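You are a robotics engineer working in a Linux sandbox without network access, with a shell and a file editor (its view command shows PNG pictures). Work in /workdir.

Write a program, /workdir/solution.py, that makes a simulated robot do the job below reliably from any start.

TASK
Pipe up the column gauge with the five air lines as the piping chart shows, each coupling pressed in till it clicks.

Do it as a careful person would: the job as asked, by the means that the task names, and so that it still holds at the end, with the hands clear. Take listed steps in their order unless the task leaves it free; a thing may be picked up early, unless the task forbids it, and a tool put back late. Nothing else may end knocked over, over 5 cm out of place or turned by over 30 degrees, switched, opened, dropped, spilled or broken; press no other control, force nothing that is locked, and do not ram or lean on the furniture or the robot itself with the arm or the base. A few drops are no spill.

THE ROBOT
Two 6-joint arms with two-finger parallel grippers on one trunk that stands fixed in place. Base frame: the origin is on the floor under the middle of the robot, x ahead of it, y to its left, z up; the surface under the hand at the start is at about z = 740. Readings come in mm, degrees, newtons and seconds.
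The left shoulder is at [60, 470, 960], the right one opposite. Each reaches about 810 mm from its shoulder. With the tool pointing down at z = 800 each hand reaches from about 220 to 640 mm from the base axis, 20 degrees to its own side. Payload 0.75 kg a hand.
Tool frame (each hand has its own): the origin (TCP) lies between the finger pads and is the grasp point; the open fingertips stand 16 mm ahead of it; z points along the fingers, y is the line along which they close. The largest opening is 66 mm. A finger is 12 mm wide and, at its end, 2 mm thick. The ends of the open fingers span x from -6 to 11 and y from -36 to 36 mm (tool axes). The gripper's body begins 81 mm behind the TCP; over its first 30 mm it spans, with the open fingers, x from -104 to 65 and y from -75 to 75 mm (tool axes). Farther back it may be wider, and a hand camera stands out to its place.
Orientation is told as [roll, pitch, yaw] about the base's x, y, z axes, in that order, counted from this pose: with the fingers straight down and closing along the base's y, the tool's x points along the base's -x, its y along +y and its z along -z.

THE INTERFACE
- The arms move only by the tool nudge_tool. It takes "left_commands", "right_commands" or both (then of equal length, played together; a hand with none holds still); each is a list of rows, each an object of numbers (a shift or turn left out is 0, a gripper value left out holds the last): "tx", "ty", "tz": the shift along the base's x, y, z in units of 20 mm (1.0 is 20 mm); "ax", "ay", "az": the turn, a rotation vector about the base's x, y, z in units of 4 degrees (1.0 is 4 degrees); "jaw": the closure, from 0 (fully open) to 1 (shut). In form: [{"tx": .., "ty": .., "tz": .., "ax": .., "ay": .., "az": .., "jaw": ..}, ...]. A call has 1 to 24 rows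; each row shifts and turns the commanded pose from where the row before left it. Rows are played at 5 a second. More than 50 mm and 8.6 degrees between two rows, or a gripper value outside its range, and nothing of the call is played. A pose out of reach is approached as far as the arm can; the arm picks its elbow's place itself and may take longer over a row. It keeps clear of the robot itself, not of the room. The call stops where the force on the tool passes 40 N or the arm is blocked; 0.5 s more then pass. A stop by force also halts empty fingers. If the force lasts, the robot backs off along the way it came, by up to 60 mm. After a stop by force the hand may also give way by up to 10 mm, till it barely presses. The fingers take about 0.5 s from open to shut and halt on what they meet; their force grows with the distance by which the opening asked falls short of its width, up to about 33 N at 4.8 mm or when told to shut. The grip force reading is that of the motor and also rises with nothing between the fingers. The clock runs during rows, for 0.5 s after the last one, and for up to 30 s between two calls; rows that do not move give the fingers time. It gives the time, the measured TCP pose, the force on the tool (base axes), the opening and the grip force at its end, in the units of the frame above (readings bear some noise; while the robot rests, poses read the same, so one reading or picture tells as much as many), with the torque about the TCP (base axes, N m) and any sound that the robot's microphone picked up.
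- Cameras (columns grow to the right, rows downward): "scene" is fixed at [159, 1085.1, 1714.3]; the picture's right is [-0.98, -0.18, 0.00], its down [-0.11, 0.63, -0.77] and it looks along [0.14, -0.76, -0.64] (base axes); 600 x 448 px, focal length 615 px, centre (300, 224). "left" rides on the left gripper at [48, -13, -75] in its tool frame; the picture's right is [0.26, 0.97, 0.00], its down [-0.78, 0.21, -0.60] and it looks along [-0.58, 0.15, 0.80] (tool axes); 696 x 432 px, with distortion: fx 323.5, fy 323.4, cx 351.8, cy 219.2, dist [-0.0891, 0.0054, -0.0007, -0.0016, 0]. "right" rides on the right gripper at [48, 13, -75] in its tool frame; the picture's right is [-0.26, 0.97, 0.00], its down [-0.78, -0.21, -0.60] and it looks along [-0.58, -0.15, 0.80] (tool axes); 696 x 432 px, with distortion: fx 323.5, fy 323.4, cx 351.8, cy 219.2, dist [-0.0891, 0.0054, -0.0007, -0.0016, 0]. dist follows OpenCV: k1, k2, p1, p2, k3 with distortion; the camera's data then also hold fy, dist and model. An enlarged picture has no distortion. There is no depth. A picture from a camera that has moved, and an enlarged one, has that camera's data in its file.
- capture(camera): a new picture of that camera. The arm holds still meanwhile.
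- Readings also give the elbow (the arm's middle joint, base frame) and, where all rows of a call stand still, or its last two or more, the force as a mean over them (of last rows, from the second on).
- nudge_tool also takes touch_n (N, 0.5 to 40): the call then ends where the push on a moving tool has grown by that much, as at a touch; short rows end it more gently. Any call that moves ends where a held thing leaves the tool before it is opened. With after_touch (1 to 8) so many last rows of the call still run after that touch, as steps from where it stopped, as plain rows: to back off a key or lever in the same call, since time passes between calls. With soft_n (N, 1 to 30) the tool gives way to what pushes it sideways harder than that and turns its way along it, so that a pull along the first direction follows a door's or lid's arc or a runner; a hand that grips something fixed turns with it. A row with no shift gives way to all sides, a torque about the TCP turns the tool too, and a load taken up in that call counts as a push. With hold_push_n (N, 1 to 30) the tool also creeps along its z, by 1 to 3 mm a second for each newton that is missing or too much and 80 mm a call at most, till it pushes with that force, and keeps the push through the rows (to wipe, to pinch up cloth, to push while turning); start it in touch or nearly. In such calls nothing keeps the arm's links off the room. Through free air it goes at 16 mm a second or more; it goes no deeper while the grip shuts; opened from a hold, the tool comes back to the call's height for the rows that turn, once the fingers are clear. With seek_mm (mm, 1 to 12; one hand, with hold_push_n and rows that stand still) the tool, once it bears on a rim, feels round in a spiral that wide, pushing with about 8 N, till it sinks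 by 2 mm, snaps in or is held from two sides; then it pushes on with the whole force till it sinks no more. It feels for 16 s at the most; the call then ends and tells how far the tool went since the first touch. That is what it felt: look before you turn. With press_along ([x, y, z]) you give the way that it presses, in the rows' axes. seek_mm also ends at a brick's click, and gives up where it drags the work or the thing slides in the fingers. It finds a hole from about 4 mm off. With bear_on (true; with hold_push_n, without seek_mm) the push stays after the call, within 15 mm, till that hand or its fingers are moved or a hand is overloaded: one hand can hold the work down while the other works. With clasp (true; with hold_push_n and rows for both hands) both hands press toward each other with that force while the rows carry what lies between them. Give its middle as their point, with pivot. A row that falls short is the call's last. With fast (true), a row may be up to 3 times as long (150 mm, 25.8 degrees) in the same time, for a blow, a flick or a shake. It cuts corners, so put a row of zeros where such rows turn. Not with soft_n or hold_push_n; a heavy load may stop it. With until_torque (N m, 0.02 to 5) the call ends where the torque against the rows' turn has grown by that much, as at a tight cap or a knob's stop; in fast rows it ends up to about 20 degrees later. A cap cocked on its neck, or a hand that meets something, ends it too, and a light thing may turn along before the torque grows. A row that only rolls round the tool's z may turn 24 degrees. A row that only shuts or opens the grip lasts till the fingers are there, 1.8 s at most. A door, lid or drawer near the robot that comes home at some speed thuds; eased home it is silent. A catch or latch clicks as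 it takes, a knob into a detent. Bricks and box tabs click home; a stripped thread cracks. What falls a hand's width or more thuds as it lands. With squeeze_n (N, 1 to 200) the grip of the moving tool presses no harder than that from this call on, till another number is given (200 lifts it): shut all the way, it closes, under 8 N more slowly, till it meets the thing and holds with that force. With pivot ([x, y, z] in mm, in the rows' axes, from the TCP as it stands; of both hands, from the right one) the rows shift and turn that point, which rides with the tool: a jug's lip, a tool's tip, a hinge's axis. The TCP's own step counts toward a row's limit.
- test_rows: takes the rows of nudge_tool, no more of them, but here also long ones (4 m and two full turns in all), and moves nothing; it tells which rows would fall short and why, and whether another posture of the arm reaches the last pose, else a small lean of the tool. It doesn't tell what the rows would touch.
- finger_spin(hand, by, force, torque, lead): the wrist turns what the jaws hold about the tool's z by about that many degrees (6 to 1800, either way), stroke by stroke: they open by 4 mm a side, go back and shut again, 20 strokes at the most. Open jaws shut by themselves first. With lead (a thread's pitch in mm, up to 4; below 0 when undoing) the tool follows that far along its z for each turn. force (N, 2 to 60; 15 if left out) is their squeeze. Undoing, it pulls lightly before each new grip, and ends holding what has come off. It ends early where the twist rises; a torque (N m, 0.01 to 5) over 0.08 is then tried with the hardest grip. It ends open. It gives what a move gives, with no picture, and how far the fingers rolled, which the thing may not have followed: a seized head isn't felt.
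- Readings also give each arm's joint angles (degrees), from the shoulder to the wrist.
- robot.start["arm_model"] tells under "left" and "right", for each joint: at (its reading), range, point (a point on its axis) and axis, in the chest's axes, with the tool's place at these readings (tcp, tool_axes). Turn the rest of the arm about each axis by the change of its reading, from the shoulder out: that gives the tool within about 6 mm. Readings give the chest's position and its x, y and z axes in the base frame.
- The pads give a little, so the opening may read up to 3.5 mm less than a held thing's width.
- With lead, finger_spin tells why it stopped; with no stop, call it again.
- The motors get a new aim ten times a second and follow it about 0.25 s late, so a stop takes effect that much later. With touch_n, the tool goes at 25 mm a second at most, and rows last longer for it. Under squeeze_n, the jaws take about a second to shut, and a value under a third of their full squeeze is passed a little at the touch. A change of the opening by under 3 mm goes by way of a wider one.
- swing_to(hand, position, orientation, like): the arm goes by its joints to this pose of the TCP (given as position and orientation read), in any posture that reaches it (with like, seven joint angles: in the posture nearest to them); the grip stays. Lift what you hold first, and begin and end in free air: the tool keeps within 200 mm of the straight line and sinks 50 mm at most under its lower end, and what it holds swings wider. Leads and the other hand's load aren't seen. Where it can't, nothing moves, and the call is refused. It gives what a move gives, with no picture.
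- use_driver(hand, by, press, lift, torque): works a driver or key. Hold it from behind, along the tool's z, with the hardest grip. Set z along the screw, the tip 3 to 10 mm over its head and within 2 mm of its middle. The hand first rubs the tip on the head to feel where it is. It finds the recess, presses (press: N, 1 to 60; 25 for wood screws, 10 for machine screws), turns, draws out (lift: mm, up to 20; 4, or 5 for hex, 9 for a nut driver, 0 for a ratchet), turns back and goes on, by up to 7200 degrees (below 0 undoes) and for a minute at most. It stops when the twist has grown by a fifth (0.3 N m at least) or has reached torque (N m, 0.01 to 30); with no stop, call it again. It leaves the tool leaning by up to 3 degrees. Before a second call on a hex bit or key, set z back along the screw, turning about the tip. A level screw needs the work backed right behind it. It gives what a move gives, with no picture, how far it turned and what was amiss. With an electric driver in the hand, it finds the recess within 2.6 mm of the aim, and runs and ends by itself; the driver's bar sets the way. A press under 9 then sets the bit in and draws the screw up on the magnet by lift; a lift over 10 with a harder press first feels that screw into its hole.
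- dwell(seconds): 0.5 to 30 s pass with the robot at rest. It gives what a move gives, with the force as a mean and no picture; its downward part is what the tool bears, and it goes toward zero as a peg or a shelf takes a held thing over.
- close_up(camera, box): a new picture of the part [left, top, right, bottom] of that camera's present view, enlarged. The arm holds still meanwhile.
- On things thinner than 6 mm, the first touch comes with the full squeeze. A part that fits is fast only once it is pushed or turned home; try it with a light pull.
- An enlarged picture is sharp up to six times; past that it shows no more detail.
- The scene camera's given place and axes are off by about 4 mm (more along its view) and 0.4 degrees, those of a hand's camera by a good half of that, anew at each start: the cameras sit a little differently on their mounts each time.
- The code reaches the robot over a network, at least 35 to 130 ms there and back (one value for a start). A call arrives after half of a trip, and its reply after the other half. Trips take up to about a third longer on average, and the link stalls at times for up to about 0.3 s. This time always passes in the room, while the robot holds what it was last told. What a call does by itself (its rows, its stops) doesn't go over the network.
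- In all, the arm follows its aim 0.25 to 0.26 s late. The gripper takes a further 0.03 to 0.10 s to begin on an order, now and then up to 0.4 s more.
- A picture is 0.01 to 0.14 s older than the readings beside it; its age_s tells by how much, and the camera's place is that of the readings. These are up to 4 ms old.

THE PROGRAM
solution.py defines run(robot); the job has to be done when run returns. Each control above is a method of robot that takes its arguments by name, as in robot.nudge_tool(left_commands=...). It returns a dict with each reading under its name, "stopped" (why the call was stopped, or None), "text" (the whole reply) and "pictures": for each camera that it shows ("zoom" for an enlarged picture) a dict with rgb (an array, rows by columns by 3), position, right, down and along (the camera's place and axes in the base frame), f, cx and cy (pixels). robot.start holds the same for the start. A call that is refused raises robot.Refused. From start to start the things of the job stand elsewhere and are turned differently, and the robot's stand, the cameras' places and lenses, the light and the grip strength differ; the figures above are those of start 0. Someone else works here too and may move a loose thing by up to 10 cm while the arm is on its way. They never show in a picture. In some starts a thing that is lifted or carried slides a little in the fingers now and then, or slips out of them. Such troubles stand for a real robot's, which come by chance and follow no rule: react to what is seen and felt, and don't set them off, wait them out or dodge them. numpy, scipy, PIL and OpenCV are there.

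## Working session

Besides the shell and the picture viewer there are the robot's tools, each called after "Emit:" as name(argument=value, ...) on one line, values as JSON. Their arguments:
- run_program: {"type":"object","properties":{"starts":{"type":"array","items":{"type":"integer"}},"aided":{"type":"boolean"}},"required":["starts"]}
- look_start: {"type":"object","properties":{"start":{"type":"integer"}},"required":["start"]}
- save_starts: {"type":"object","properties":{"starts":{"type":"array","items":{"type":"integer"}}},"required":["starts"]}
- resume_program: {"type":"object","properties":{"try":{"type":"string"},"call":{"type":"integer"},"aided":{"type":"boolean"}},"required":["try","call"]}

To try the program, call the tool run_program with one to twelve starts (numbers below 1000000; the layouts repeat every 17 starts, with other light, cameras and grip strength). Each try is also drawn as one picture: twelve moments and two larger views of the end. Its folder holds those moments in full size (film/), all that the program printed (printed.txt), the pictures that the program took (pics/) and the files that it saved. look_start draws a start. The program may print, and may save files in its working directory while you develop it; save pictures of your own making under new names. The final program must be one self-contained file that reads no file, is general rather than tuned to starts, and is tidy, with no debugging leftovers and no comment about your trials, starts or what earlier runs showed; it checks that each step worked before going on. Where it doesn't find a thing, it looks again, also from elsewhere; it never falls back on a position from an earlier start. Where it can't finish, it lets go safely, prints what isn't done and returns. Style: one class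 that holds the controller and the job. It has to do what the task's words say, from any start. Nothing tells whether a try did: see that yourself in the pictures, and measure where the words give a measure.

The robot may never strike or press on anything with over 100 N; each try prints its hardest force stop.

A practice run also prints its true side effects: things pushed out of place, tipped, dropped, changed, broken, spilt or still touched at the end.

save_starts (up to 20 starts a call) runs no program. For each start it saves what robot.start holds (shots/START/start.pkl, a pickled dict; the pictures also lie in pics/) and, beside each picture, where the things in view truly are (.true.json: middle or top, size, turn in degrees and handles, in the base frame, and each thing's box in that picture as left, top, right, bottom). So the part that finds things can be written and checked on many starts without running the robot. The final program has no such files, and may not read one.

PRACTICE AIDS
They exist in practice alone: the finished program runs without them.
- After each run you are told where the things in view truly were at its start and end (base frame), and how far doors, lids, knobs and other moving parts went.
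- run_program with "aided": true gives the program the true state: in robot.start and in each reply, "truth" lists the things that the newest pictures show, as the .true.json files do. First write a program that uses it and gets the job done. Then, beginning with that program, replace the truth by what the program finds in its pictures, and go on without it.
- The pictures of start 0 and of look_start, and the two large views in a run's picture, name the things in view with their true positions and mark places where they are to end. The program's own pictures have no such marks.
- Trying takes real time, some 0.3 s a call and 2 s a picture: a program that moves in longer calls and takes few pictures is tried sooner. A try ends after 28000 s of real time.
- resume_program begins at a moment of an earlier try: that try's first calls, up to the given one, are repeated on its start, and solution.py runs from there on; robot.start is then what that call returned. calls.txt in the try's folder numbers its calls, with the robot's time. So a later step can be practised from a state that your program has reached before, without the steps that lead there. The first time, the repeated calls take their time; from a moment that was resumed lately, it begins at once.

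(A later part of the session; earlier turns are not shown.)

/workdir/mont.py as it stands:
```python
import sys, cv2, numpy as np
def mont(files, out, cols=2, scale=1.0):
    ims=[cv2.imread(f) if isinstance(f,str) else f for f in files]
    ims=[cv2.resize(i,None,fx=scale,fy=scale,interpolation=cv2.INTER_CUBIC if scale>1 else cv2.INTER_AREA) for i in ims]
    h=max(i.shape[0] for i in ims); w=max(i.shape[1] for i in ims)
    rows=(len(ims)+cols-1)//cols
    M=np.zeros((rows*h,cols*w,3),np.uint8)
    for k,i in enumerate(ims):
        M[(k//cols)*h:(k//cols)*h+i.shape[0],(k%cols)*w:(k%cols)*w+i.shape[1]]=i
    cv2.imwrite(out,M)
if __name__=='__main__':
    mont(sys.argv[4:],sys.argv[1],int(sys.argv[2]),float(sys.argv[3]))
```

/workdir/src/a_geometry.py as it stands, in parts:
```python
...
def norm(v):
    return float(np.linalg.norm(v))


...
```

```bash
cd /workdir; for s in 0 4 9; do echo == $s; grep -E 'STEP|base|seek|true|^      |eased|FAIL|STOP|REACH' runs/016_start$s/log.txt | cut -c1-150; done
```

```text
== 0
STEP left red [352.4 236.5] -> 2 cost 7.8 rank 8 lean 33 skew 0 az -9.8 ahead 130 drag None
   base [-2.9  3.6  0.9]
   seek True [  1.    0.4 -15.3] [0.0, 2.9, -3.4] [0.1, 0.1, -9.3] : it sank and bears again, or is held from two sides; the comm
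   true [540.0, -20.0, 789.0] 1
      0 p [  1.    0.4 -15.4] r [0. 0. 0.] F [-0.2  1.8 -2.1] T [-11.  -3. -12.] True
   true [540.0, -20.0, 789.0] 1
STEP right red [ 276.2 -136.9] -> BORE cost 0.9 rank 8 lean 33 skew 0 az -4.8 ahead 130 drag None
   base [-0.1  0.4  0.1]
   seek False [ 0.  -0.4 -8.3] [-3.2, -0.7, 4.5] [0.3, -1.3, -7.4] ): it sank and bears again, or is held from two sides; the com
   true [540.0, -195.0, 793.0] 1
      0 p [ 0.  -0.4 -8.3] r [0. 0. 0.] F [-2.6 -0.8  2. ] T [0. 4. 1.] False
      1 p [-0.1 -0.5 -8.3] r [ 0.1 -0.   0.1] F [2.3 1.3 4. ] T [  7. -14.   7.] False
      2 p [-0.1 -0.5 -8.3] r [ 0.1 -0.   0.1] F [2.  1.1 4.8] T [  2. -21.  -2.] False
      3 p [ 0.  -0.6 -8.3] r [ 0.1 -0.   0.1] F [ 0.4 -0.5  9.1] T [ -3. -17.   1.] False
      4 p [ 0.3 -0.7 -8.9] r [0.1 0.1 0.1] F [ 2.2  0.9 11.7] T [ -2. -28.  -4.] False
      5 p [  0.3  -0.8 -11.6] r [0.  0.4 0.3] F [ 5.2  2.4 11.6] T [  8. -32.  -5.] True
   true [540.0, -195.0, 790.0] 1
   eased [  0.2  -0.5 -11.7] [-1.28, -0.16, -2.78]
STEP left yellow [434.9 213.6] -> 1 cost 3.5 rank 8 lean 33 skew 0 az 0.2 ahead 130 drag None
   base [-2.   1.9  1.3]
   seek True [  0.9   0.2 -13.8] [-1.6, 2.1, 0.8] [-0.5, -0.1, -6.5] : it sank and bears again, or is held from two sides; the comm
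   true [539.0, 40.0, 789.0] 2
      0 p [  0.9   0.2 -13.8] r [0. 0. 0.] F [-1.6  1.8  1. ] T [-1. 12. -7.] True
   true [539.0, 40.0, 789.0] 2
STEP right yellow [ 402.1 -312.4] -> RING cost 1.8 rank 8 lean 33 skew 0 az -4.8 ahead 130 drag None
   base [0.7 0.1 0.5]
   seek True [-0.7  0.1 -9.9] [-4.4, -0.6, 3.2] [0.5, 0.2, -4.6] ): it sank and bears again, or is held from two sides; the com
   true [540.0, -285.0, 790.0] 1
      0 p [-0.8  0.1 -9.9] r [0. 0. 0.] F [-3.2 -0.8  2.6] T [-4. -1. -3.] True
   true [540.0, -285.0, 790.0] 1
                            ~~~~~~~~~^^^^^^^^^^^^^^^^^^^^^^^^^^^^^^^^^^^^
       ~~~~~~~~~~^^^^^^^^^^^^^^^^^
                      ^^^^^^^^^^^^^^^^^
== 4
STEP left red [414.9 250.4] -> 2 cost 0.4 rank 8 lean 33 skew 0 az -5.7 ahead 130 drag None
   base [-3.5  4.1  1.6]
   seek True [ -0.7  -0.6 -13.3] [-3.0, 3.3, 1.0] [-0.7, 0.0, -7.3] : it sank and bears again, or is held from two sides; the comm
   true [590.0, 30.0, 789.0] 2
      0 p [ -0.7  -0.6 -13.3] r [0. 0. 0.] F [-2.7  2.4  1.4] T [-1.  7. -6.] True
   true [590.0, 30.0, 789.0] 2
STEP right red [ 347.3 -149.8] -> BORE cost 0.4 rank 8 lean 33 skew 0 az -5.7 ahead 130 drag None
   base [-0.9 -1.   1.2]
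   seek True [  0.1   1.3 -12. ] [-1.1, -0.1, 0.6] [0.0, 0.1, -7.3] ): it sank and bears again, or is held from two sides; the com
   true [590.0, -145.0, 790.0] 1
      0 p [  0.1   1.3 -12. ] r [0. 0. 0.] F [-0.8 -0.2  0.5] T [ 7. 11.  5.] True
   true [590.0, -145.0, 790.0] 1
STEP left green [463.5 316.1] -> 3 cost 9.5 rank 0 lean 33 skew 0 az -25.7 ahead 130 drag None
   base [-2.6  3.3  1.6]
   seek True [  0.8  -0.6 -12.5] [-4.8, 4.7, 5.9] [0.6, -0.2, -9.0] : it sank and bears again, or is held from two sides; the comm
   true [591.0, -31.0, 790.0] 4
      0 p [  0.7  -0.6 -12.5] r [0. 0. 0.] F [-4.5  4.5  2.9] T [ -5.  -3. -10.] True
   true [591.0, -31.0, 790.0] 4
STEP left yellow [505.  363.5] -> 1 cost 17.0 rank 0 lean 33 skew 0 az -0.7 ahead 130 drag [344.9 381.7]
   base [-1.4  1.2  1. ]
   seek False [ 1.6 -0.4 -7.4] [-1.2, 0.3, 2.2] [1.0, 0.7, -6.9] : it sank and bears again, or is held from two sides; the comm
   true [591.0, 90.0, 794.0] 2
      0 p [ 1.6 -0.3 -7.4] r [0. 0. 0.] F [-0.4 -0.   1.2] T [1. 3. 1.] False
      1 p [ 1.6 -0.2 -7.4] r [-0.1  0.   0.1] F [0.4 0.4 4.2] T [  2. -12.   3.] False
      2 p [ 1.6 -0.2 -7.5] r [ 0.2 -0.1 -0.4] F [-0.8  0.3  8.7] T [  4. -21.   2.] False
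      3 p [ 1.7 -0.2 -7.6] r [ 0.2 -0.1 -0.3] F [ 0.3 -0.7 10.6] T [ 6. -8.  8.] False
      4 p [ 1.8  0.2 -8.4] r [ 0.2  0.1 -0.4] F [ 0.9  0.3 13.5] T [  0. -24.   6.] False
      5 p [  1.9   0.1 -12.1] r [ 0.2  0.6 -0.6] F [ 1.1 -0.4 14. ] T [ -1. -25.   5.] True
   true [590.0, 90.0, 789.0] 2
   eased [  1.4  -0.1 -12.2] [0.55, 1.23, -4.6]
                            ~~~~~~~~~^^^^^^^^^^^^^^^^^^^^^^^^^^^^^^^^^^^^
       ~~~~~~~~~~^^^^^^^^^^^^^^^^^
                      ^^^^^^^^^^^^^^^^^
== 9
STEP right red [454.3  75.7] -> 2 cost 13.2 rank 8 lean 33 skew -6 az -0.7 ahead 130 drag None
   base [-2.4 -2.3  1.8]
   seek False [  0.5   0.4 -13. ] [-0.4, 0.2, 3.0] [-0.8, 0.1, -5.5] ): it sank and bears again, or is held from two sides; the com
   true [540.0, -120.0, 791.0] 1
      0 p [  0.5   0.3 -13. ] r [0. 0. 0.] F [0.7 0.2 1.4] T [  1. -12.   4.] False
      1 p [  0.6   0.3 -13. ] r [ 0.2 -0.  -0.1] F [-0.8 -0.5  3. ] T [-7. -8. -7.] False
      2 p [  0.7   0.5 -13.2] r [-0.   0.   0.1] F [-0.8 -0.9  7.4] T [-3. -5. -4.] False
      3 p [  0.6   0.4 -13.3] r [ 0. -0. -0.] F [-0.6 -0.6  9.7] T [ -7. -17.  -7.] False
      4 p [  0.3  -0.3 -14.6] r [-0.2  0.1  0.1] F [ 1.5 -0.2 11.5] T [ -8. -29.  -4.] True
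   true [540.0, -120.0, 790.0] 2
   eased [  0.5  -0.3 -14.4] [-3.59, -4.04, 1.23]
STEP right red [ 346.5 -312.2] -> BORE cost 1.5 rank 8 lean 33 skew 0 az -5.7 ahead 130 drag None
   base [-1.6 -0.7 -0.1]
   seek False [-3.9 -0.1 -7.5] [-0.4, 0.2, -0.8] [-5.7, -0.7, -7.9] ): it sank and bears again, or is held from two sides; the com
   true [538.0, -295.0, 797.0] 6
      0 p [-3.9 -0.1 -7.5] r [0. 0. 0.] F [ 1.   0.3 -1.1] T [0. 7. 2.] False
      1 p [-3.9 -0.1 -7.5] r [0. 0. 0.] F [2.1 0.7 0.4] T [ 4. -3.  4.] False
      2 p [-3.5 -0.  -7.7] r [-0.1  0.   0.4] F [-0.6  0.   3.7] T [-1. -8. -1.] False
      3 p [-3.6 -0.1 -7.9] r [0.1 0.1 0.2] F [ 2.7 -0.   4.7] T [ 2. -9.  0.] False
      4 p [-4.1  0.3 -8.7] r [0.  0.3 0.2] F [2.7 0.4 6.5] T [ -2. -27.  -1.] False
      5 p [-4.1  0.4 -9.2] r [0.  0.4 0.2] F [-0.6 -0.6 10.2] T [-5. -3.  0.] False
      6 p [-4.   0.3 -9.9] r [0.  0.3 0.5] F [-0.   0.3 12.5] T [  3. -16.   0.] False
      7 p [ -3.7   0.3 -10.5] r [0.1 0.3 0.6] F [ 0.9 -0.2 15.4] T [ -6. -15.  -6.] False
      8 p [ -3.6   0.4 -11.2] r [0.  0.3 0.8] F [ 1.3  0.3 17. ] T [  0. -23.  -1.] False
      9 p [ -5.5   0.4 -16.3] r [-0.2  1.1  0.9] F [ 3.3  0.2 16.6] T [ -3. -32.   6.] False
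      10 p [ -5.5   0.4 -16.5] r [-0.3  1.2  0.9] F [ 3.5  1.1 15.3] T [  2. -23.   3.] False
      11 p [ -7.4   0.7 -21.4] r [-0.5  1.8  1. ] F [-2.  -0.3 16.9] T [ -9. -25.  -1.] False
   true [540.0, -295.0, 793.0] 1
   eased [ -8.4   0.6 -22.1] [-8.16, -2.58, -0.93]
   STOP call 107 stopped in row 5 (right hand): the held thing left the tool; the commanded pose is now the measured one
  PLUG FAILED 0.0
STEP left yellow [465.6 241.7] -> 1 cost 5.5 rank 16 lean 33 skew 0 az -20.7 ahead 130 drag None
   base [-0.7  1.3  1.4]
   seek False [ -0.   -0.6 -10.2] [-2.2, 2.9, 1.4] [0.9, -0.3, -5.7] : it sank and bears again, or is held from two sides; the comm
   true [541.0, -60.0, 792.0] 2
      0 p [ -0.1  -0.6 -10.2] r [0. 0. 0.] F [-2.3  2.4  1.5] T [ 3. 13. -3.] False
      1 p [ -0.1  -0.4 -10.2] r [ 0.1  0.  -0. ] F [ 0.3 -0.7  3.1] T [  2. -11.   3.] False
      2 p [ -0.1  -0.3 -10.1] r [-0.  -0.1 -0. ] F [ 0.5 -0.6  6. ] T [-4. -1.  0.] False
      3 p [ -0.   -0.2 -10.1] r [ 0.2 -0.1 -0. ] F [0.6 0.7 8.5] T [ -1. -18.   3.] False
      4 p [  0.1  -0.1 -10.3] r [ 0.2  0.  -0. ] F [-0.3  1.1 11. ] T [ -2. -17.   4.] False
      5 p [ -0.    0.2 -13.4] r [ 0.2  0.1 -0. ] F [ 2.9 -3.2 11.4] T [-16. -13.   8.] True
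   true [540.0, -60.0, 789.0] 1
   eased [ -0.2  -0.3 -13.8] [-2.96, 4.68, 1.07]
STEP right yellow [ 377.8 -323.5] -> RING cost 3.0 rank 16 lean 33 skew 0 az -20.7 ahead 130 drag None
   base [-1.9 -1.3  1.2]
   seek True [  2.3   0.5 -15.2] [-3.5, -1.1, 1.1] [1.5, 0.1, -8.9] ): it sank and bears again, or is held from two sides; the com
   true [541.0, -385.0, 790.0] 4
      0 p [  2.2   0.4 -15.2] r [0. 0. 0.] F [-3.  -0.   1.5] T [1. 6. 4.] True
   true [541.0, -385.0, 790.0] 4
                            ~~~~~~~~~^^^^^^^^^^^^^^^^^^^^^^^^^^^^^^^^^^^^
       ~~~~~~~~~~^^^^^^^^^^^^^^^^^
                      ^^^^^^^^^^^^^^^^^
```

```bash
cd /workdir && for s in 1 2 3 5 8; do echo == $s; grep -E 'STEP|seek|true|^       ?[0-9]|FAIL|STOP|REACH' runs/016_start$s/log.txt | awk '/^      [0-9]/ && /False/ {n++; last=$0; next} {if (last) {print n" steps:" last; last=""; n=0}; print}' | grep -v '      0 p.*True' | uniq | sed 's/: it sank.*//; s/ T \[.*\]//' | cut -c1-130; done
```

```text
== 1
STEP left yellow [473.6 313.3] -> 1 cost 0.8 rank 24 lean 33 skew 0 az 0.0 ahead 130 drag None
  PLUG FAILED 12.5
STEP left yellow [296.4 295.9] -> 1 cost 16.9 rank 24 lean 33 skew 0 az 15.0 ahead 130 drag None
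   seek True [ -0.8  -0.3 -15.7] [-2.6, 2.6, 3.0] [-0.3, 0.5, -7.1] 
   true [539.0, 140.0, 789.0] 2
STEP right yellow [ 400.4 -240.1] -> RING cost 0.9 rank 24 lean 33 skew 0 az -5.0 ahead 130 drag None
   seek True [  2.4   0.2 -13.8] [-2.7, -1.8, 3.3] [1.5, 0.7, -7.3] )
   true [540.0, -185.0, 790.0] 1
STEP left black [343.5 170.4] -> A cost 1.2 rank 40 lean 33 skew 0 az 15.0 ahead 130 drag None
   seek True [ -2.5  -1.6 -13.6] [-2.1, 0.1, 3.3] [-1.1, 0.2, -5.4] 
   true [539.0, 385.0, 790.0] 3
STEP left green [341.8 448.4] -> 3 cost 47.0 rank 0 lean 33 skew 0 az 0.0 ahead 130 drag None
   seek False [ 8.9  1.1 -6.4] [-2.6, 3.2, 3.4] [8.3, 1.8, -8.4] 
   true [557.0, 23.0, 794.0] 2
12 steps:      11 p [ 9.   0.4 -7.3] r [ 0.3 -0.3 -0.6] F [-0.3  1.1 26.1] False
   true [558.0, 23.0, 793.0] 2
== 2
STEP left green [357.3 261.8] -> 3 cost 6.4 rank 0 lean 33 skew 0 az -20.4 ahead 130 drag None
  PLUG FAILED 12.5
STEP right green [236.6  91.1] -> 3 cost 18.0 rank 0 lean 33 skew 0 az -0.4 ahead 130 drag None
   seek False [2.2 0.2 1.1] [-2.7, -2.9, 10.5] [0.2, -1.1, -0.5] 
   true [506.0, -72.0, 793.0] 7
12 steps:      11 p [3.  1.9 0.6] r [-0.2  0.3  1.4] F [-0.7 -1.1 25.8] False
   true [507.0, -70.0, 793.0] 7
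   seek False [1.9 1.  1.1] [-2.2, -2.2, 10.0] [0.1, -0.9, -0.3] 
   true [506.0, -70.0, 793.0] 8
12 steps:      11 p [2.8 2.9 0.5] r [-0.4 -0.   1.6] F [-0.4 -1.3 25.4] False
   true [507.0, -68.0, 793.0] 8
  PLUG FAILED 13.0
STEP left yellow [400.3 269.4] -> 1 cost 2.0 rank 24 lean 33 skew 0 az -0.4 ahead 130 drag None
   seek False [-0.   0.5 -9. ] [-1.9, 2.1, 2.2] [-0.7, 0.4, -7.1] 
   true [490.0, 40.0, 793.0] 1
5 steps:      4 p [ -0.3   0.3 -10. ] r [ 0.1 -0.2 -0.3] F [ 0.4 -1.4 12.6] False
      5 p [ -0.1   0.6 -14.1] r [ 0.2  0.1 -0.5] F [ 3.  -1.7 12.4] True
   true [490.0, 40.0, 789.0] 1
STEP right yellow [ 320.1 -263. ] -> RING cost 6.1 rank 24 lean 33 skew 0 az -5.4 ahead 130 drag None
  PICK FAILED
STEP right green [ 293.3 -140. ] -> 3 cost 31.9 rank 0 lean 33 skew 0 az -15.4 ahead 130 drag None
   seek True [ -0.5   0.3 -13.9] [-0.1, -1.1, 0.6] [0.7, 0.0, -6.3] )
   true [490.0, -80.0, 789.0] 1
== 3
STEP right red [ 389.9 -238.3] -> BORE cost 25.0 rank 16 lean 33 skew 0 az -15.5 ahead 130 drag [ 340.5 -446.5]
   seek False [-0.9 -0.  -9.5] [-4.7, -1.8, 1.5] [-0.5, 0.1, -7.1] )
   true [590.0, -295.0, 793.0] 0
6 steps:      5 p [ -1.   -0.3 -10.7] r [-0.   0.2  0.4] F [ 3.1  0.6 13.6] False
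      6 p [ -0.9  -0.4 -14.6] r [0.1 0.3 0.6] F [ 6.   1.9 11.4] True
   true [590.0, -295.0, 789.0] 1
STEP right red [ 351.4 -120. ] -> 2 cost 0.3 rank 8 lean 33 skew 0 az -0.5 ahead 130 drag None
   seek False [ 0.4 -0.  -8.8] [-1.2, 0.3, 0.1] [0.3, 0.3, -6.8] )
   true [590.0, -120.0, 794.0] 1
6 steps:      5 p [  0.9   0.1 -10. ] r [-0.   0.2  0.3] F [ 3.1  1.9 13.1] False
      6 p [  0.4  -0.4 -14.2] r [-0.   0.5  0.5] F [ 6.   3.1 13. ] True
   true [589.0, -120.0, 789.0] 2
STEP right yellow [ 496.4 -441.1] -> RING cost 17.4 rank 16 lean 33 skew 0 az -20.5 ahead 130 drag [ 374.8 -526.8]
   seek True [ -0.4   0.1 -12. ] [-1.5, -0.2, 2.5] [0.2, 0.0, -5.1] )
   true [590.0, -385.0, 790.0] 1
STEP right yellow [455.4 -38.7] -> 1 cost 7.2 rank 8 lean 33 skew 0 az -0.5 ahead 130 drag None
   seek False [  1.3  -0.  -12.8] [-2.0, -1.6, 2.4] [-0.5, -0.2, -7.1] )
   true [590.0, -60.0, 792.0] 0
5 steps:      4 p [  1.   -0.  -13.6] r [-0.2 -0.1  0.3] F [ 1.1 -0.3 10.6] False
      5 p [  0.8  -0.3 -16.4] r [-0.3  0.2  0.4] F [ 2.9  2.  11.4] True
   true [590.0, -60.0, 789.0] 1
== 5
STEP right red [363.4  24.5] -> 2 cost 3.5 rank 8 lean 33 skew 0 az 0.3 ahead 130 drag None
   REACH call 20 right hand out of reach, approached as far as the arm can: row 1 (row 1: the arm would meet the robot's body; sho
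   REACH call 21 right hand out of reach, approached as far as the arm can: row 1 (row 1: the arm would meet the robot's body; sho
   REACH call 22 right hand out of reach, approached as far as the arm can: row 1 (row 1: the arm would meet the robot's body; sho
   REACH call 23 right hand out of reach, approached as far as the arm can: row 1 (row 1: the arm would meet the robot's body; sho
   REACH call 24 right hand out of reach, approached as far as the arm can: row 1 (row 1: the arm would meet the robot's body; sho
   REACH call 25 right hand out of reach, approached as far as the arm can: row 1 (row 1: the arm would meet the robot's body; sho
   REACH call 27 right hand out of reach, approached as far as the arm can: row 1 (row 1: the arm would meet the robot's body; sho
   REACH call 28 right hand out of reach, approached as far as the arm can: row 1 (row 1: the arm would meet the robot's body; sho
   REACH call 29 right hand out of reach, approached as far as the arm can: row 1 (row 1: the arm would meet the robot's body; sho
   REACH call 30 right hand out of reach, approached as far as the arm can: row 1 (row 1: the arm would meet the robot's body; sho
   REACH call 31 right hand out of reach, approached as far as the arm can: row 1 (row 1: the arm would meet the robot's body; sho
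   REACH call 32 right hand out of reach, approached as far as the arm can: row 1 (row 1: the arm would meet the robot's body; sho
  PICK FAILED
STEP left green [438.5 332.7] -> 3 cost 15.8 rank 0 lean 33 skew 0 az -39.7 ahead 130 drag None
  PLUG FAILED 13.0
STEP right green [303.9 105.5] -> 3 cost 16.2 rank 0 lean 33 skew 0 az 0.3 ahead 130 drag None
   seek False [-0.1 -0.1 -8.3] [-2.9, -0.8, 2.1] [-1.1, -0.6, -7.3] )
   true [541.0, -80.0, 794.0] 3
5 steps:      4 p [-0.2 -0.4 -9.1] r [-0.2 -0.1  0.3] F [ 1.6  2.  11.9] False
      5 p [ -0.8  -0.7 -13.2] r [-0.2  0.5  0.4] F [ 2.9  1.5 12.2] True
   true [540.0, -80.0, 789.0] 2
STEP right red [356.5  58.8] -> 2 cost 0.5 rank 0 lean 33 skew 0 az 0.3 ahead 130 drag None
   seek False [ 1.  -2.1 -7.9] [1.4, 1.7, 1.9] [0.4, -3.5, -7.3] )
   true [539.0, -21.0, 795.0] 3
6 steps:      5 p [ 1.4 -2.5 -9.4] r [-0.1  0.1  0.8] F [ 0.5  1.1 13.2] False
      6 p [  1.6  -2.8 -12.7] r [-0.1  0.3  0.9] F [ 4.3  3.5 14.2] True
   true [539.0, -21.0, 790.0] 3
STEP right red [ 390.1 -256.1] -> BORE cost 5.6 rank 0 lean 33 skew 0 az -4.7 ahead 130 drag None
   seek False [-0.2  0.3 -8.6] [-1.8, -1.7, 3.6] [0.1, -0.7, -6.9] )
   true [541.0, -195.0, 794.0] 2
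5 steps:      4 p [ -0.1  -0.1 -10. ] r [0.1 0.2 0.1] F [ 1.1  0.8 13.6] False
      5 p [ -0.4  -0.2 -13. ] r [0.2 0.5 0.4] F [ 3.6  1.9 11.4] True
   true [541.0, -195.0, 789.0] 2
STEP left yellow [480.1 255.3] -> 1 cost 4.5 rank 0 lean 33 skew 0 az 0.3 ahead 130 drag None
   seek False [  0.   -0.6 -12.9] [-1.3, 1.1, 0.2] [0.3, 0.3, -7.4] 
   true [540.0, 40.0, 790.0] 1
4 steps:      3 p [ -0.2  -0.6 -13. ] r [ 0.  -0.2 -0.1] F [ 2.4 -2.7  8. ] False
      4 p [ -0.2  -0.7 -14.4] r [ 0.2 -0.2 -0.3] F [ 0.9 -0.9 11.1] True
   true [540.0, 40.0, 789.0] 1
== 8
STEP left green [425.9 329.3] -> 3 cost 10.9 rank 0 lean 33 skew 0 az -34.9 ahead 130 drag None
   seek False [ 0.2 -1.2 -7.8] [-2.7, 2.3, 3.8] [1.0, 1.0, -7.6] 
   true [541.0, -81.0, 794.0] 2
6 steps:      5 p [ 0.2 -0.9 -8.4] r [ 0.2  0.2 -0.1] F [ 3.2 -4.  11.6] False
      6 p [ -0.7  -0.3 -13.1] r [0.4 0.6 0. ] F [ 3.4 -3.9 12.9] True
   true [540.0, -80.0, 789.0] 1
STEP right red [298.4 158.2] -> 2 cost 2.9 rank 0 lean 33 skew 0 az 0.1 ahead 130 drag None
  PLUG FAILED 15.7
STEP left red [279.1  88.7] -> 2 cost 18.6 rank 0 lean 33 skew 0 az -9.9 ahead 130 drag None
   seek True [  0.7  -0.6 -14.4] [-1.7, 1.4, 0.7] [0.5, -0.2, -7.8] 
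   true [540.0, -20.0, 789.0] 0
STEP right red [ 366.5 -269.6] -> BORE cost 3.4 rank 0 lean 33 skew 0 az -4.9 ahead 130 drag None
   seek False [-1.7  0.5 -8.5] [-3.3, -0.9, 4.0] [-1.6, -0.5, -8.2] )
   true [540.0, -195.0, 793.0] 0
5 steps:      4 p [-1.9  0.2 -9. ] r [ 0.1 -0.   0.3] F [ 3.5  2.  12.2] False
      5 p [ -2.1  -0.2 -12.8] r [0.3 0.6 0.4] F [ 6.3  3.  10.8] True
   true [540.0, -195.0, 789.0] 1
STEP right green [ 423.4 -214. ] -> WIDTH cost 3.6 rank 16 lean 33 skew 0 az -14.9 ahead 130 drag None
   seek False [-0.  -0.1 -8.1] [0.1, 0.3, 0.0] [0.0, -0.2, -6.6] )
   true [541.0, -375.0, 794.0] 3
6 steps:      5 p [ 0.3 -0.5 -9.9] r [0.3 0.3 0.5] F [ 0.6  0.  15.5] False
      6 p [ -1.1  -0.3 -13.6] r [0.2 1.  0.5] F [ 5.7  0.1 14.5] True
   true [540.0, -375.0, 789.0] 1
```

```bash
cd /workdir && f() { awk -v n=$2 '/^STEP/{k++} k==n' runs/016_start$1/log.txt | grep -v -E '^       ?[0-9]|SURVEY|REACH' | cut -c1-140; }; f 1 1; f 1 5; f 2 1; f 2 2; f 2 4; f 5 2; f 8 2; grep -m1 'robot.s body' runs/016_start5/log.txt; ls runs/016_start{1,2,5,8}/ | grep -E 'scene|lost|:'| tr '\n' ' '
```

```text
STEP left yellow [473.6 313.3] -> 1 cost 0.8 rank 24 lean 33 skew 0 az 0.0 ahead 130 drag None
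   lying 1.00 fit 0.86 [ 5.3 -9.2  0. ] [ 0.8 -0.7 -0.5] -1.1 clutter 0.12
   down miss [-1.   1.  -1.2] 0
   lying 1.00 fit 0.97 [-5.1 -4.4  0. ] [-0.4 -0.7 -0.8] -1.1 clutter 0.00
   down miss [0.2 0.6 0.3] 0
   touch [-0.6 -0.5  3.9] True [-0.9, 1.0, 2.0]
   touch [-0.3 -0.5  3.7] False [-5.7, 2.0, 8.8]
   width 12.5
   held 0.73 [ 5.9 -0.3 17.9] [-0.9 61.5  0.5]
   nut 0.08 [  3.7 -12.   -1.9] [-0.3 -0.7  2.8]
   nut 0.27 [ 5.8 17.3 11. ] [-1.8  8.4 -2.8]
   nut 0.16 [ -8.5 -14.3  22.8] [2.3 2.4 5.1]
  PLUG FAILED 12.5
STEP left green [341.8 448.4] -> 3 cost 47.0 rank 0 lean 33 skew 0 az 0.0 ahead 130 drag None
   lying 1.00 fit 0.85 [ 3.1 -6.7  0. ] [ 0.3 -0.6 -3.3] 0.5 clutter 0.08
   down miss [ 1.5 -0.4  1.1] 0
   lying 0.98 fit 0.87 [-5.2 -6.   0. ] [ 0.1 -0.8 -1.2] 0.3 clutter 0.00
   down miss [ 0.3 -0.  -0. ] 3
   touch [-1.4  0.3  4.6] True [0.9, -0.4, 4.7]
   touch [-1.2  0.1  4.4] True [-0.7, -2.3, 7.3]
   width 12.9
   held 0.58 [ 5.9 -0.8 11.7] [ 0.3 51.4 -0.2]
   nut 0.87 [-11.4 -19.3   6.9] [-0.7 -3.8 -1.7]
   port off [-12.3 -18.6   5.5]
   down miss [-0.3  1.   0.4] 1
   drift 0.53 [-0.1  0.   0.1] [-0.1 -0.1 -0. ]
   nut 0.90 [ 0.7 -0.8  0.1] [-0.8 -4.2 -1.8]
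   down miss [-0.2 -0.2 -1.3] 1
   base [-1.   1.5  1. ]
   seek False [ 8.9  1.1 -6.4] [-2.6, 3.2, 3.4] [8.3, 1.8, -8.4] : it sank and bears again, or is held from two sides; the comm
   true [557.0, 23.0, 794.0] 2
   true [558.0, 23.0, 793.0] 2
   eased [11.4 -2.8 -0.3] [-1.39, 2.65, -0.37]
Traceback (most recent call last):
  File "solution.py", line 1073, in run
    me.run()
    ~~~~~~^^
  File "solution.py", line 1013, in run
    self.carry_out(step)
    ~~~~~~~~~~~~~~^^^^^^
  File "solution.py", line 994, in carry_out
    if self.holds(hand) and self.plug(hand, step.port, step.plug, tether):
                            ~~~~~~~~~^^^^^^^^^^^^^^^^^^^^^^^^^^^^^^^^^^^^
  File "solution.py", line 947, in plug
    if self.press(hand, push, tcp):
       ~~~~~~~~~~^^^^^^^^^^^^^^^^^
  File "solution.py", line 1118, in press
    if len(LOG) >= 4: raise SystemError
                      ^^^^^^^^^^^^^^^^^
SystemError

STEP left green [357.3 261.8] -> 3 cost 6.4 rank 0 lean 33 skew 0 az -20.4 ahead 130 drag None
   lying 0.99 fit 0.96 [-3.7 -3.8  0. ] [ 0.6 -0.3 -0.7] -0.4 clutter 0.30
   down miss [ 1.3 -0.4  1. ] 0
   lying 0.94 fit 0.97 [-1.6  1.6  0. ] [ 0.8  1.  -1.2] -2.1 clutter 0.35
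   down miss [-0.  -0.5  1.6] 2
   touch [-1.5  2.  -2. ] True [0.2, 0.8, -1.2]
   width 12.8
   held 0.80 [ 7.2 -0.5 15.1] [-0.  52.8  0. ]
   nut 0.48 [-6.3 -3.6 -4. ] [-1.4  0.1 -0.7]
   nut 0.53 [-4.4 -3.7 -4.6] [-0.7  0.1 -0.2]
   nut 0.15 [ 11.3 -20.2   9.1] [-0.1  0.2 -0.4]
  PLUG FAILED 12.5
   travel True [ 3.7 -2.3 20.2] [-1.3 -0.3  1.9] [65.4, 44.4, 0.0, 59.6, -3.5, 107.6, -6.7]
STEP right green [236.6  91.1] -> 3 cost 18.0 rank 0 lean 33 skew 0 az -0.4 ahead 130 drag None
   lying 1.00 fit 0.84 [ 2.5 14.6  0. ] [-0.1 -1.7  5.2] -1.3 clutter 0.15
   down miss [ 1.7 -0.7 -0.6] 0
   lying 1.00 fit 0.85 [ 2.3 -1.2  0. ] [-0.3 -0.4 -0.5] -1.5 clutter 0.13
   down miss [0.4 0.1 1.9] 3
   touch [-0.4  0.1  3.3] True [-2.2, -1.9, 3.3]
   touch [0.1 0.6 3.4] False [-3.1, -6.4, 7.6]
   width 13.0
   held 0.72 [ 4.7 -1.3 18.2] [-1.3 60.6  0.7]
   nut 0.59 [ 16.2  -0.2 -19.8] [-0.2 -0.1 -3.8]
   port off [ 15.1   2.9 -19.8]
   down miss [-0.2 -0.   0.3] 0
   drift 0.64 [-0.3  0.   0.1] [ 0.6 -2.  -0. ]
   nut 0.28 [ 4.8 -0.7 -1.3] [ 2.9 -4.  -9.7]
   down miss [ 0.1  0.7 -0.4] 0
   base [-1.5 -1.9  0.8]
   seek False [2.2 0.2 1.1] [-2.7, -2.9, 10.5] [0.2, -1.1, -0.5] 
   true [506.0, -72.0, 793.0] 7
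   true [507.0, -70.0, 793.0] 7
   eased [6.7 7.4 7.8] [-1.44, -2.47, 0.05]
   held 0.73 [ 4.1 -1.4 18.2] [ 0.4 61.6 -0.2]
   down miss [ 0.8  1.2 -1.9] 3
   drift 0.65 [ 0.1  0.1 -0.2] [-0.1  0.3 -0. ]
   nut 0.19 [ 3.8 -5.1  0.4] [-3.9  1.3 -5.4]
   down miss [-0.1 -0.1  0.1] 0
   base [-1.4 -2.5  1.8]
   seek False [1.9 1.  1.1] [-2.2, -2.2, 10.0] [0.1, -0.9, -0.3] 
   true [506.0, -70.0, 793.0] 8
   true [507.0, -68.0, 793.0] 8
   eased [5.2 4.9 5.1] [-1.06, -2.26, 0.52]
   held 0.48 [ 5.8 -0.8  9.7] [ 1.7 37.8 -0.6]
  PLUG FAILED 13.0
STEP right yellow [ 320.1 -263. ] -> RING cost 6.1 rank 24 lean 33 skew 0 az -5.4 ahead 130 drag None
   lying 0.56 fit 0.23 [7.4 0.1 0. ] [ -1.4  -2.5 -10.4] 4.9 clutter 1.83
   down miss [-0.5 -0.1 -0.2] 0
   lying 0.48 fit 0.17 [-2.9 -1.1  0. ] [  0.7  -3.3 -10.3] -3.5 clutter 1.30
  PICK FAILED
STEP left green [438.5 332.7] -> 3 cost 15.8 rank 0 lean 33 skew 0 az -39.7 ahead 130 drag None
   lying 0.92 fit 0.97 [ 3.4 -5.8  0. ] [-0.2  0.4  4.5] -3.7 clutter 0.50
   down miss [ 0.4 -1.2 -1.1] 0
   lying 0.92 fit 0.98 [-1.1 -3.9  0. ] [ 0.1 -0.7 -1. ] -1.7 clutter 0.13
   down miss [ 0.4 -0.4  0.8] 0
   touch [-0.3  0.1 -1.3] True [-0.9, 1.3, -0.1]
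   width 13.0
   held 0.88 [ 7.1  0.6 13.6] [-0.  59.2  0. ]
   nut 0.14 [-22.8  -1.4  19.4] [-1.8 -1.6  0.3]
   nut 0.25 [-16.   -0.   21.3] [-3.2 -3.3 -0.6]
   nut 0.14 [ 3.4 14.6 13.5] [ 4.5 -4.5  1.7]
  PLUG FAILED 13.0
   travel True [ 2.4 -3.6 22.9] [-2.4  0.6  0.6] [66.7, 43.0, 0.0, 61.2, -19.5, 99.5, -39.2]
STEP right red [298.4 158.2] -> 2 cost 2.9 rank 0 lean 33 skew 0 az 0.1 ahead 130 drag None
   lying 1.00 fit 0.87 [-2.6  0.2  0. ] [-0.2  0.8 -1. ] -0.6 clutter 0.40
   down miss [-0.5  0.3 -0.6] 0
   lying 1.00 fit 0.93 [-2.8 -0.4  0. ] [-0.1  0.9 -0.1] -0.1 clutter 0.27
   down miss [ 0.4 -0.8  0.2] 0
   touch [-0.3  1.1 -2.5] False [-1.2, -2.2, 2.8]
   width 15.7
   travel True [ 2.1  4.9 29.7] [-0.2  3.2  0.9] [66.9, 38.3, 0.0, 81.4, -64.5, 54.7, 103.2]
  PLUG FAILED 15.7
   REACH call 20 right hand out of reach, approached as far as the arm can: row 1 (row 1: the arm would meet the robot's body; short by 5
runs/016_start1/: scene037.jpg runs/016_start2/: scene038.jpg scene131.jpg runs/016_start5/: scene068.jpg runs/016_start8/: scene084.jpg 
```

```bash
cd /workdir && ls runs/016_start1 | grep fit | tr '\n' ' '; echo; ls runs/016_start2 | grep fit | tr '\n' ' '; echo; ls runs/016_start5 | grep fit | tr '\n' ' ';echo; ls runs/016_start8 | grep fit | tr '\n' ' '
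```

```text
fit018.jpg fit022.jpg fit030.jpg fit032.jpg fit034.jpg fit036.jpg fit058.jpg fit063.jpg fit072.jpg fit074.jpg fit077.jpg fit103.jpg fit107.jpg fit116.jpg fit118.jpg fit121.jpg fit145.jpg fit149.jpg fit157.jpg fit159.jpg fit162.jpg fit190.jpg fit194.jpg fit205.jpg fit207.jpg fit211.jpg 
fit018.jpg fit022.jpg fit031.jpg fit033.jpg fit035.jpg fit037.jpg fit059.jpg fit063.jpg fit075.jpg fit077.jpg fit080.jpg fit102.jpg fit108.jpg fit130.jpg fit153.jpg fit157.jpg fit168.jpg fit170.jpg fit173.jpg fit207.jpg fit211.jpg fit228.jpg fit232.jpg fit239.jpg fit241.jpg fit244.jpg 
fit018.jpg fit026.jpg fit050.jpg fit054.jpg fit061.jpg fit063.jpg fit065.jpg fit067.jpg fit089.jpg fit094.jpg fit103.jpg fit105.jpg fit108.jpg fit139.jpg fit144.jpg fit152.jpg fit154.jpg fit157.jpg fit190.jpg fit194.jpg fit201.jpg fit203.jpg fit206.jpg fit236.jpg fit244.jpg fit253.jpg fit255.jpg fit258.jpg 
fit018.jpg fit022.jpg fit032.jpg fit034.jpg fit037.jpg fit072.jpg fit076.jpg fit106.jpg fit110.jpg fit117.jpg fit119.jpg fit122.jpg fit150.jpg fit155.jpg fit164.jpg fit166.jpg fit169.jpg fit201.jpg fit206.jpg fit217.jpg fit219.jpg fit222.jpg 
```

```bash
cd /workdir/runs && python3 ../mont.py ../v/m.jpg 3 0.66 016_start1/fit0{32,34,36}.jpg 016_start2/fit0{33,35,37}.jpg 016_start5/fit0{63,65,67}.jpg 016_start1/fit2{07,11}.jpg 016_start2/fit077.jpg 016_start2/fit080.jpg 016_start2/fit211.jpg 016_start8/fit076.jpg
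```

```text
(no output)
```

View /workdir/v/m.jpg

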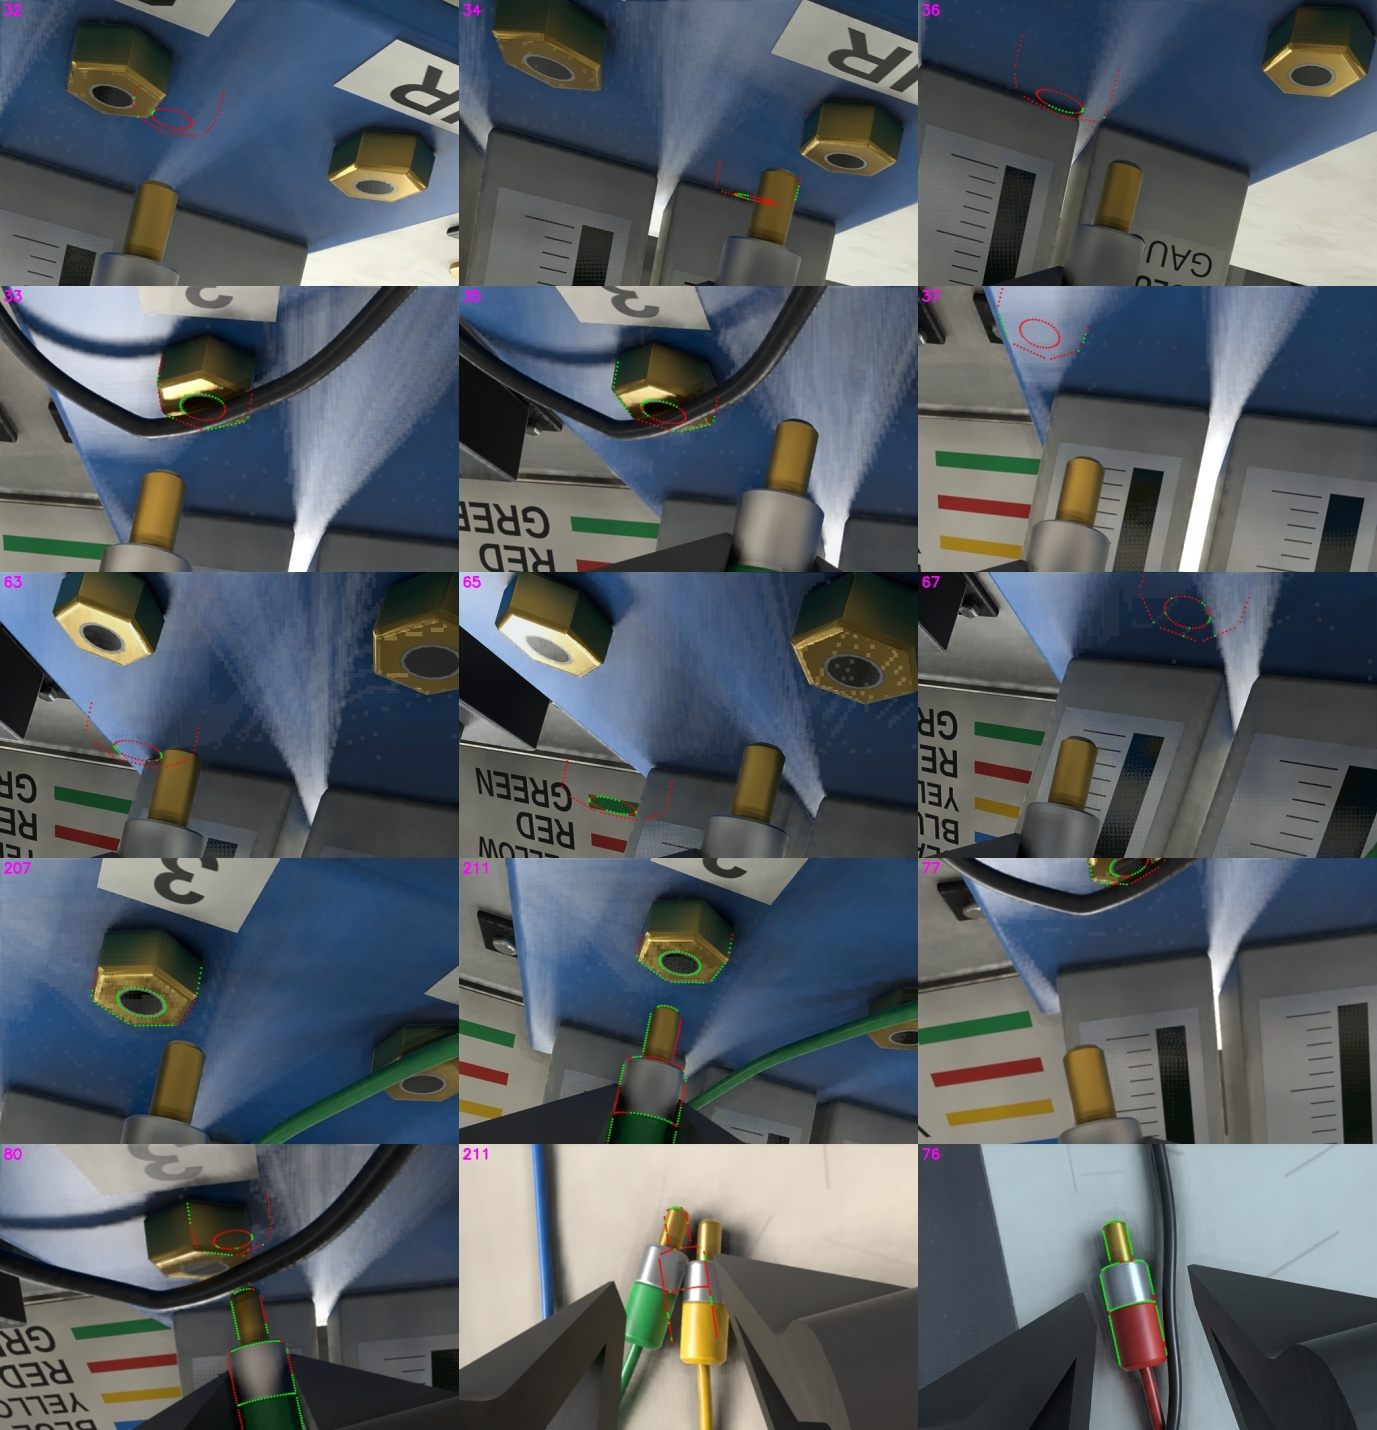

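```bash
cd /workdir && cat > k.py <<'E'
import json, numpy as np, itertools
C=['black','blue','yellow','red','green']
for i in range(17):
    T=json.load(open('shots/%d/pics/000_scene.true.json'%i))['things']
    P={}
    for c in C:
        q=np.array([t for t in T if t['name']==c+' air line'][0]['corners']); P[c]=np.concatenate([np.linspace(a,b,max(int(np.linalg.norm(a-b)),2)) for a,b in zip(q[:-1],q[1:])])
    if i==0: print(len(q))
    out=[]
    for a,b in itertools.combinations(C,2):
        D=np.linalg.norm(P[a][:,None,:2]-P[b][None,:,:2],axis=2); m=D.min(1)<3; idx=np.flatnonzero(m)
        for g in np.split(idx,np.flatnonzero(np.diff(idx)>8)+1):
            if len(g):
                k=g[D.min(1)[g].argmin()]; j=D[k].argmin(); dz=P[a][k,2]-P[b][j,2]
                hi,lo,s=(a,b,min(j,len(P[b])-j)) if dz>0 else (b,a,min(k,len(P[a])-k))
                out.append('%s>%s(%.0f@%d)'%(hi[:3],lo[:3],abs(dz),s))
    print(i,*out)
E
python3 k.py
```

```text
4
0 red>blu(1@37) red>blu(1@38) gre>blu(1@4) gre>blu(1@5) yel>gre(2@187) gre>red(0@137)
1 gre>bla(0@110) gre>red(0@74)
2 gre>bla(1@142) gre>yel(1@259)
3 gre>blu(0@129)
4 red>blu(1@77) red>blu(1@78)
5 blu>red(2@117)
6
7 yel>blu(0@102) gre>yel(0@100) gre>yel(0@101)
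8
9 red>blu(0@75) red>blu(0@76) gre>blu(0@103) gre>blu(0@104) gre>red(0@140)
10 gre>blu(0@146) gre>blu(0@147)
11 red>blu(0@27) red>blu(0@28) gre>blu(1@122) gre>blu(1@123)
12 blu>red(2@377) gre>red(0@227) gre>red(0@228)
13
14
15 yel>gre(1@157) yel>gre(1@157)
16 gre>red(0@243) gre>red(0@244)
```

```bash
cd /workdir && python3 - <<'E'
import cv2, glob, numpy as np
from mont import mont
ims=[cv2.imread(sorted(glob.glob('runs/016_start%d/map*.jpg'%s))[0])[100:380] for s in (1,2,3,5,8,9)]
mont(ims,'v/m.jpg',1,1)
E
```

```text
(no output)
```

View /workdir/v/m.jpg

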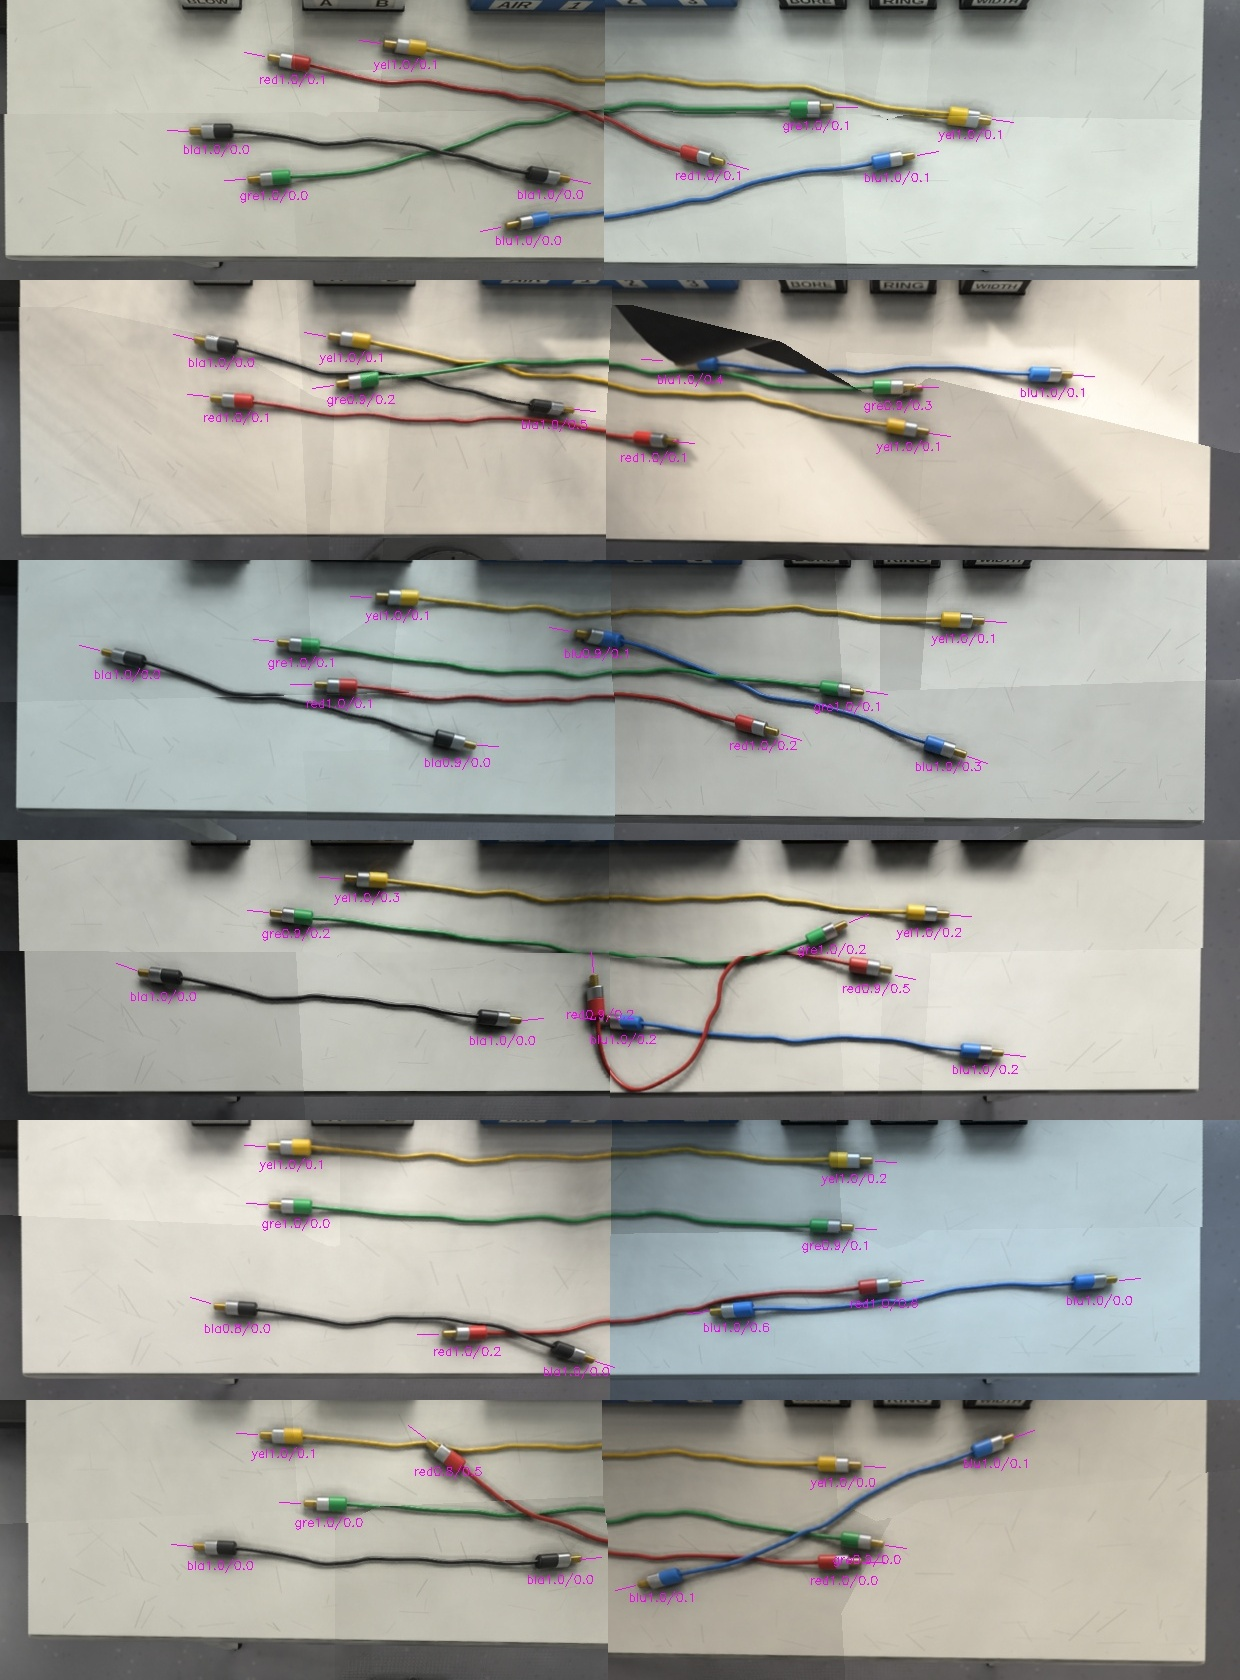

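```bash
cd /workdir && ls runs/016_start1/pics | head -12; cat runs/016_start1/pics/030_zoom.json; grep -m1 'robot.s body' runs/016_start5/log.txt | wc -c; grep -h 'port off' runs/016_start*/log.txt runs/014*/log.txt | tr -d '[]' | awk '{printf "(%s %s %s) ",$3,$4,$5}'; echo; grep -h ' held' runs/016_start*/log.txt | awk '{printf "%s ",$2}'
```

```text
000_left.json
000_left.png
000_right.json
000_right.png
000_scene.json
000_scene.png
002_zoom.json
002_zoom.png
003_zoom.json
003_zoom.png
004_zoom.json
004_zoom.png
138
(6.7 4.3 -2.6) (8.5 -3.6 -2.7) (6.4 5. -3.6) (8.5 -2.5 -1.7) (-9.8 -22. 6.8) (-17.6 2.3 -6.3) (-6.8 -20.5 -0.2) (-12.3 -18.6 5.5) (15.1 2.9 -19.8) (-7.3 -1.3 -6.9) (-0.8 -2.4 -11.7) (-0.1 9.2 -3.) (-6.2 9.9 -2.3) (0.4 9. -3.6) (-5.7 9.3 -1.2) (15. 13.9 -3.1) (15.2 -12.5 -3.3) (19.3 13.4 -4.4) (13.9 14.3 -2.6) (-8.4 5.9 2.6) (-8.6 5.5 3.8) (-7.8 7.4 2.8) (-14.9 -16.5 6.2) (-6.3 -8.7 0.4) (-6.1 -9.4 3.4) (-2.7 7.6 -0.4) (-1.5 7.8 -0.4) (-8.6 6.1 -0.9) (-7.8 5.4 -5.6) (-0.7 -10. 2.3) (-3. 7.2 -3.4) (6.8 4.3 -2.5) (5.6 -1.6 -5.9) (6.4 5.4 -3.8) (8.4 -2.6 -1.7) (8.9 1.2 -3.2) (4.7 -5.3 -1.6) (9. -3.3 -3.) (9. -2.3 -3.5) (8.6 11.6 -3.) (17.1 14.6 -3.8) (14.1 13.7 -2.8) (15.6 -12.2 -3.) (13.9 14.5 -2.5) (22.1 11.7 -2.5) (16.1 -11.8 -1.4) (17.3 -16.5 -4.) (13.3 -12. -3.8) (11.9 16.9 1.1) (7.7 16.8 1.) (11.8 16.2 -0.3) (15.7 12.9 -0.9) 
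0.76 True 0.77 False 0.72 True 0.61 True 0.73 0.73 True 0.83 True 0.80 True 0.58 False 0.80 0.72 0.73 0.48 0.73 False 0.60 True 0.71 False 0.76 False 0.77 True 0.70 False 0.72 True 0.83 True 0.78 True 0.76 False 0.88 0.73 False 0.69 False 0.61 False 0.68 False 0.77 False 0.77 True 0.74 False 0.78 False 0.67 False 0.63 False call 0.77 False 0.71 True cat: runs/016_start1/pics/030_zoom.json: No such file or directory
```

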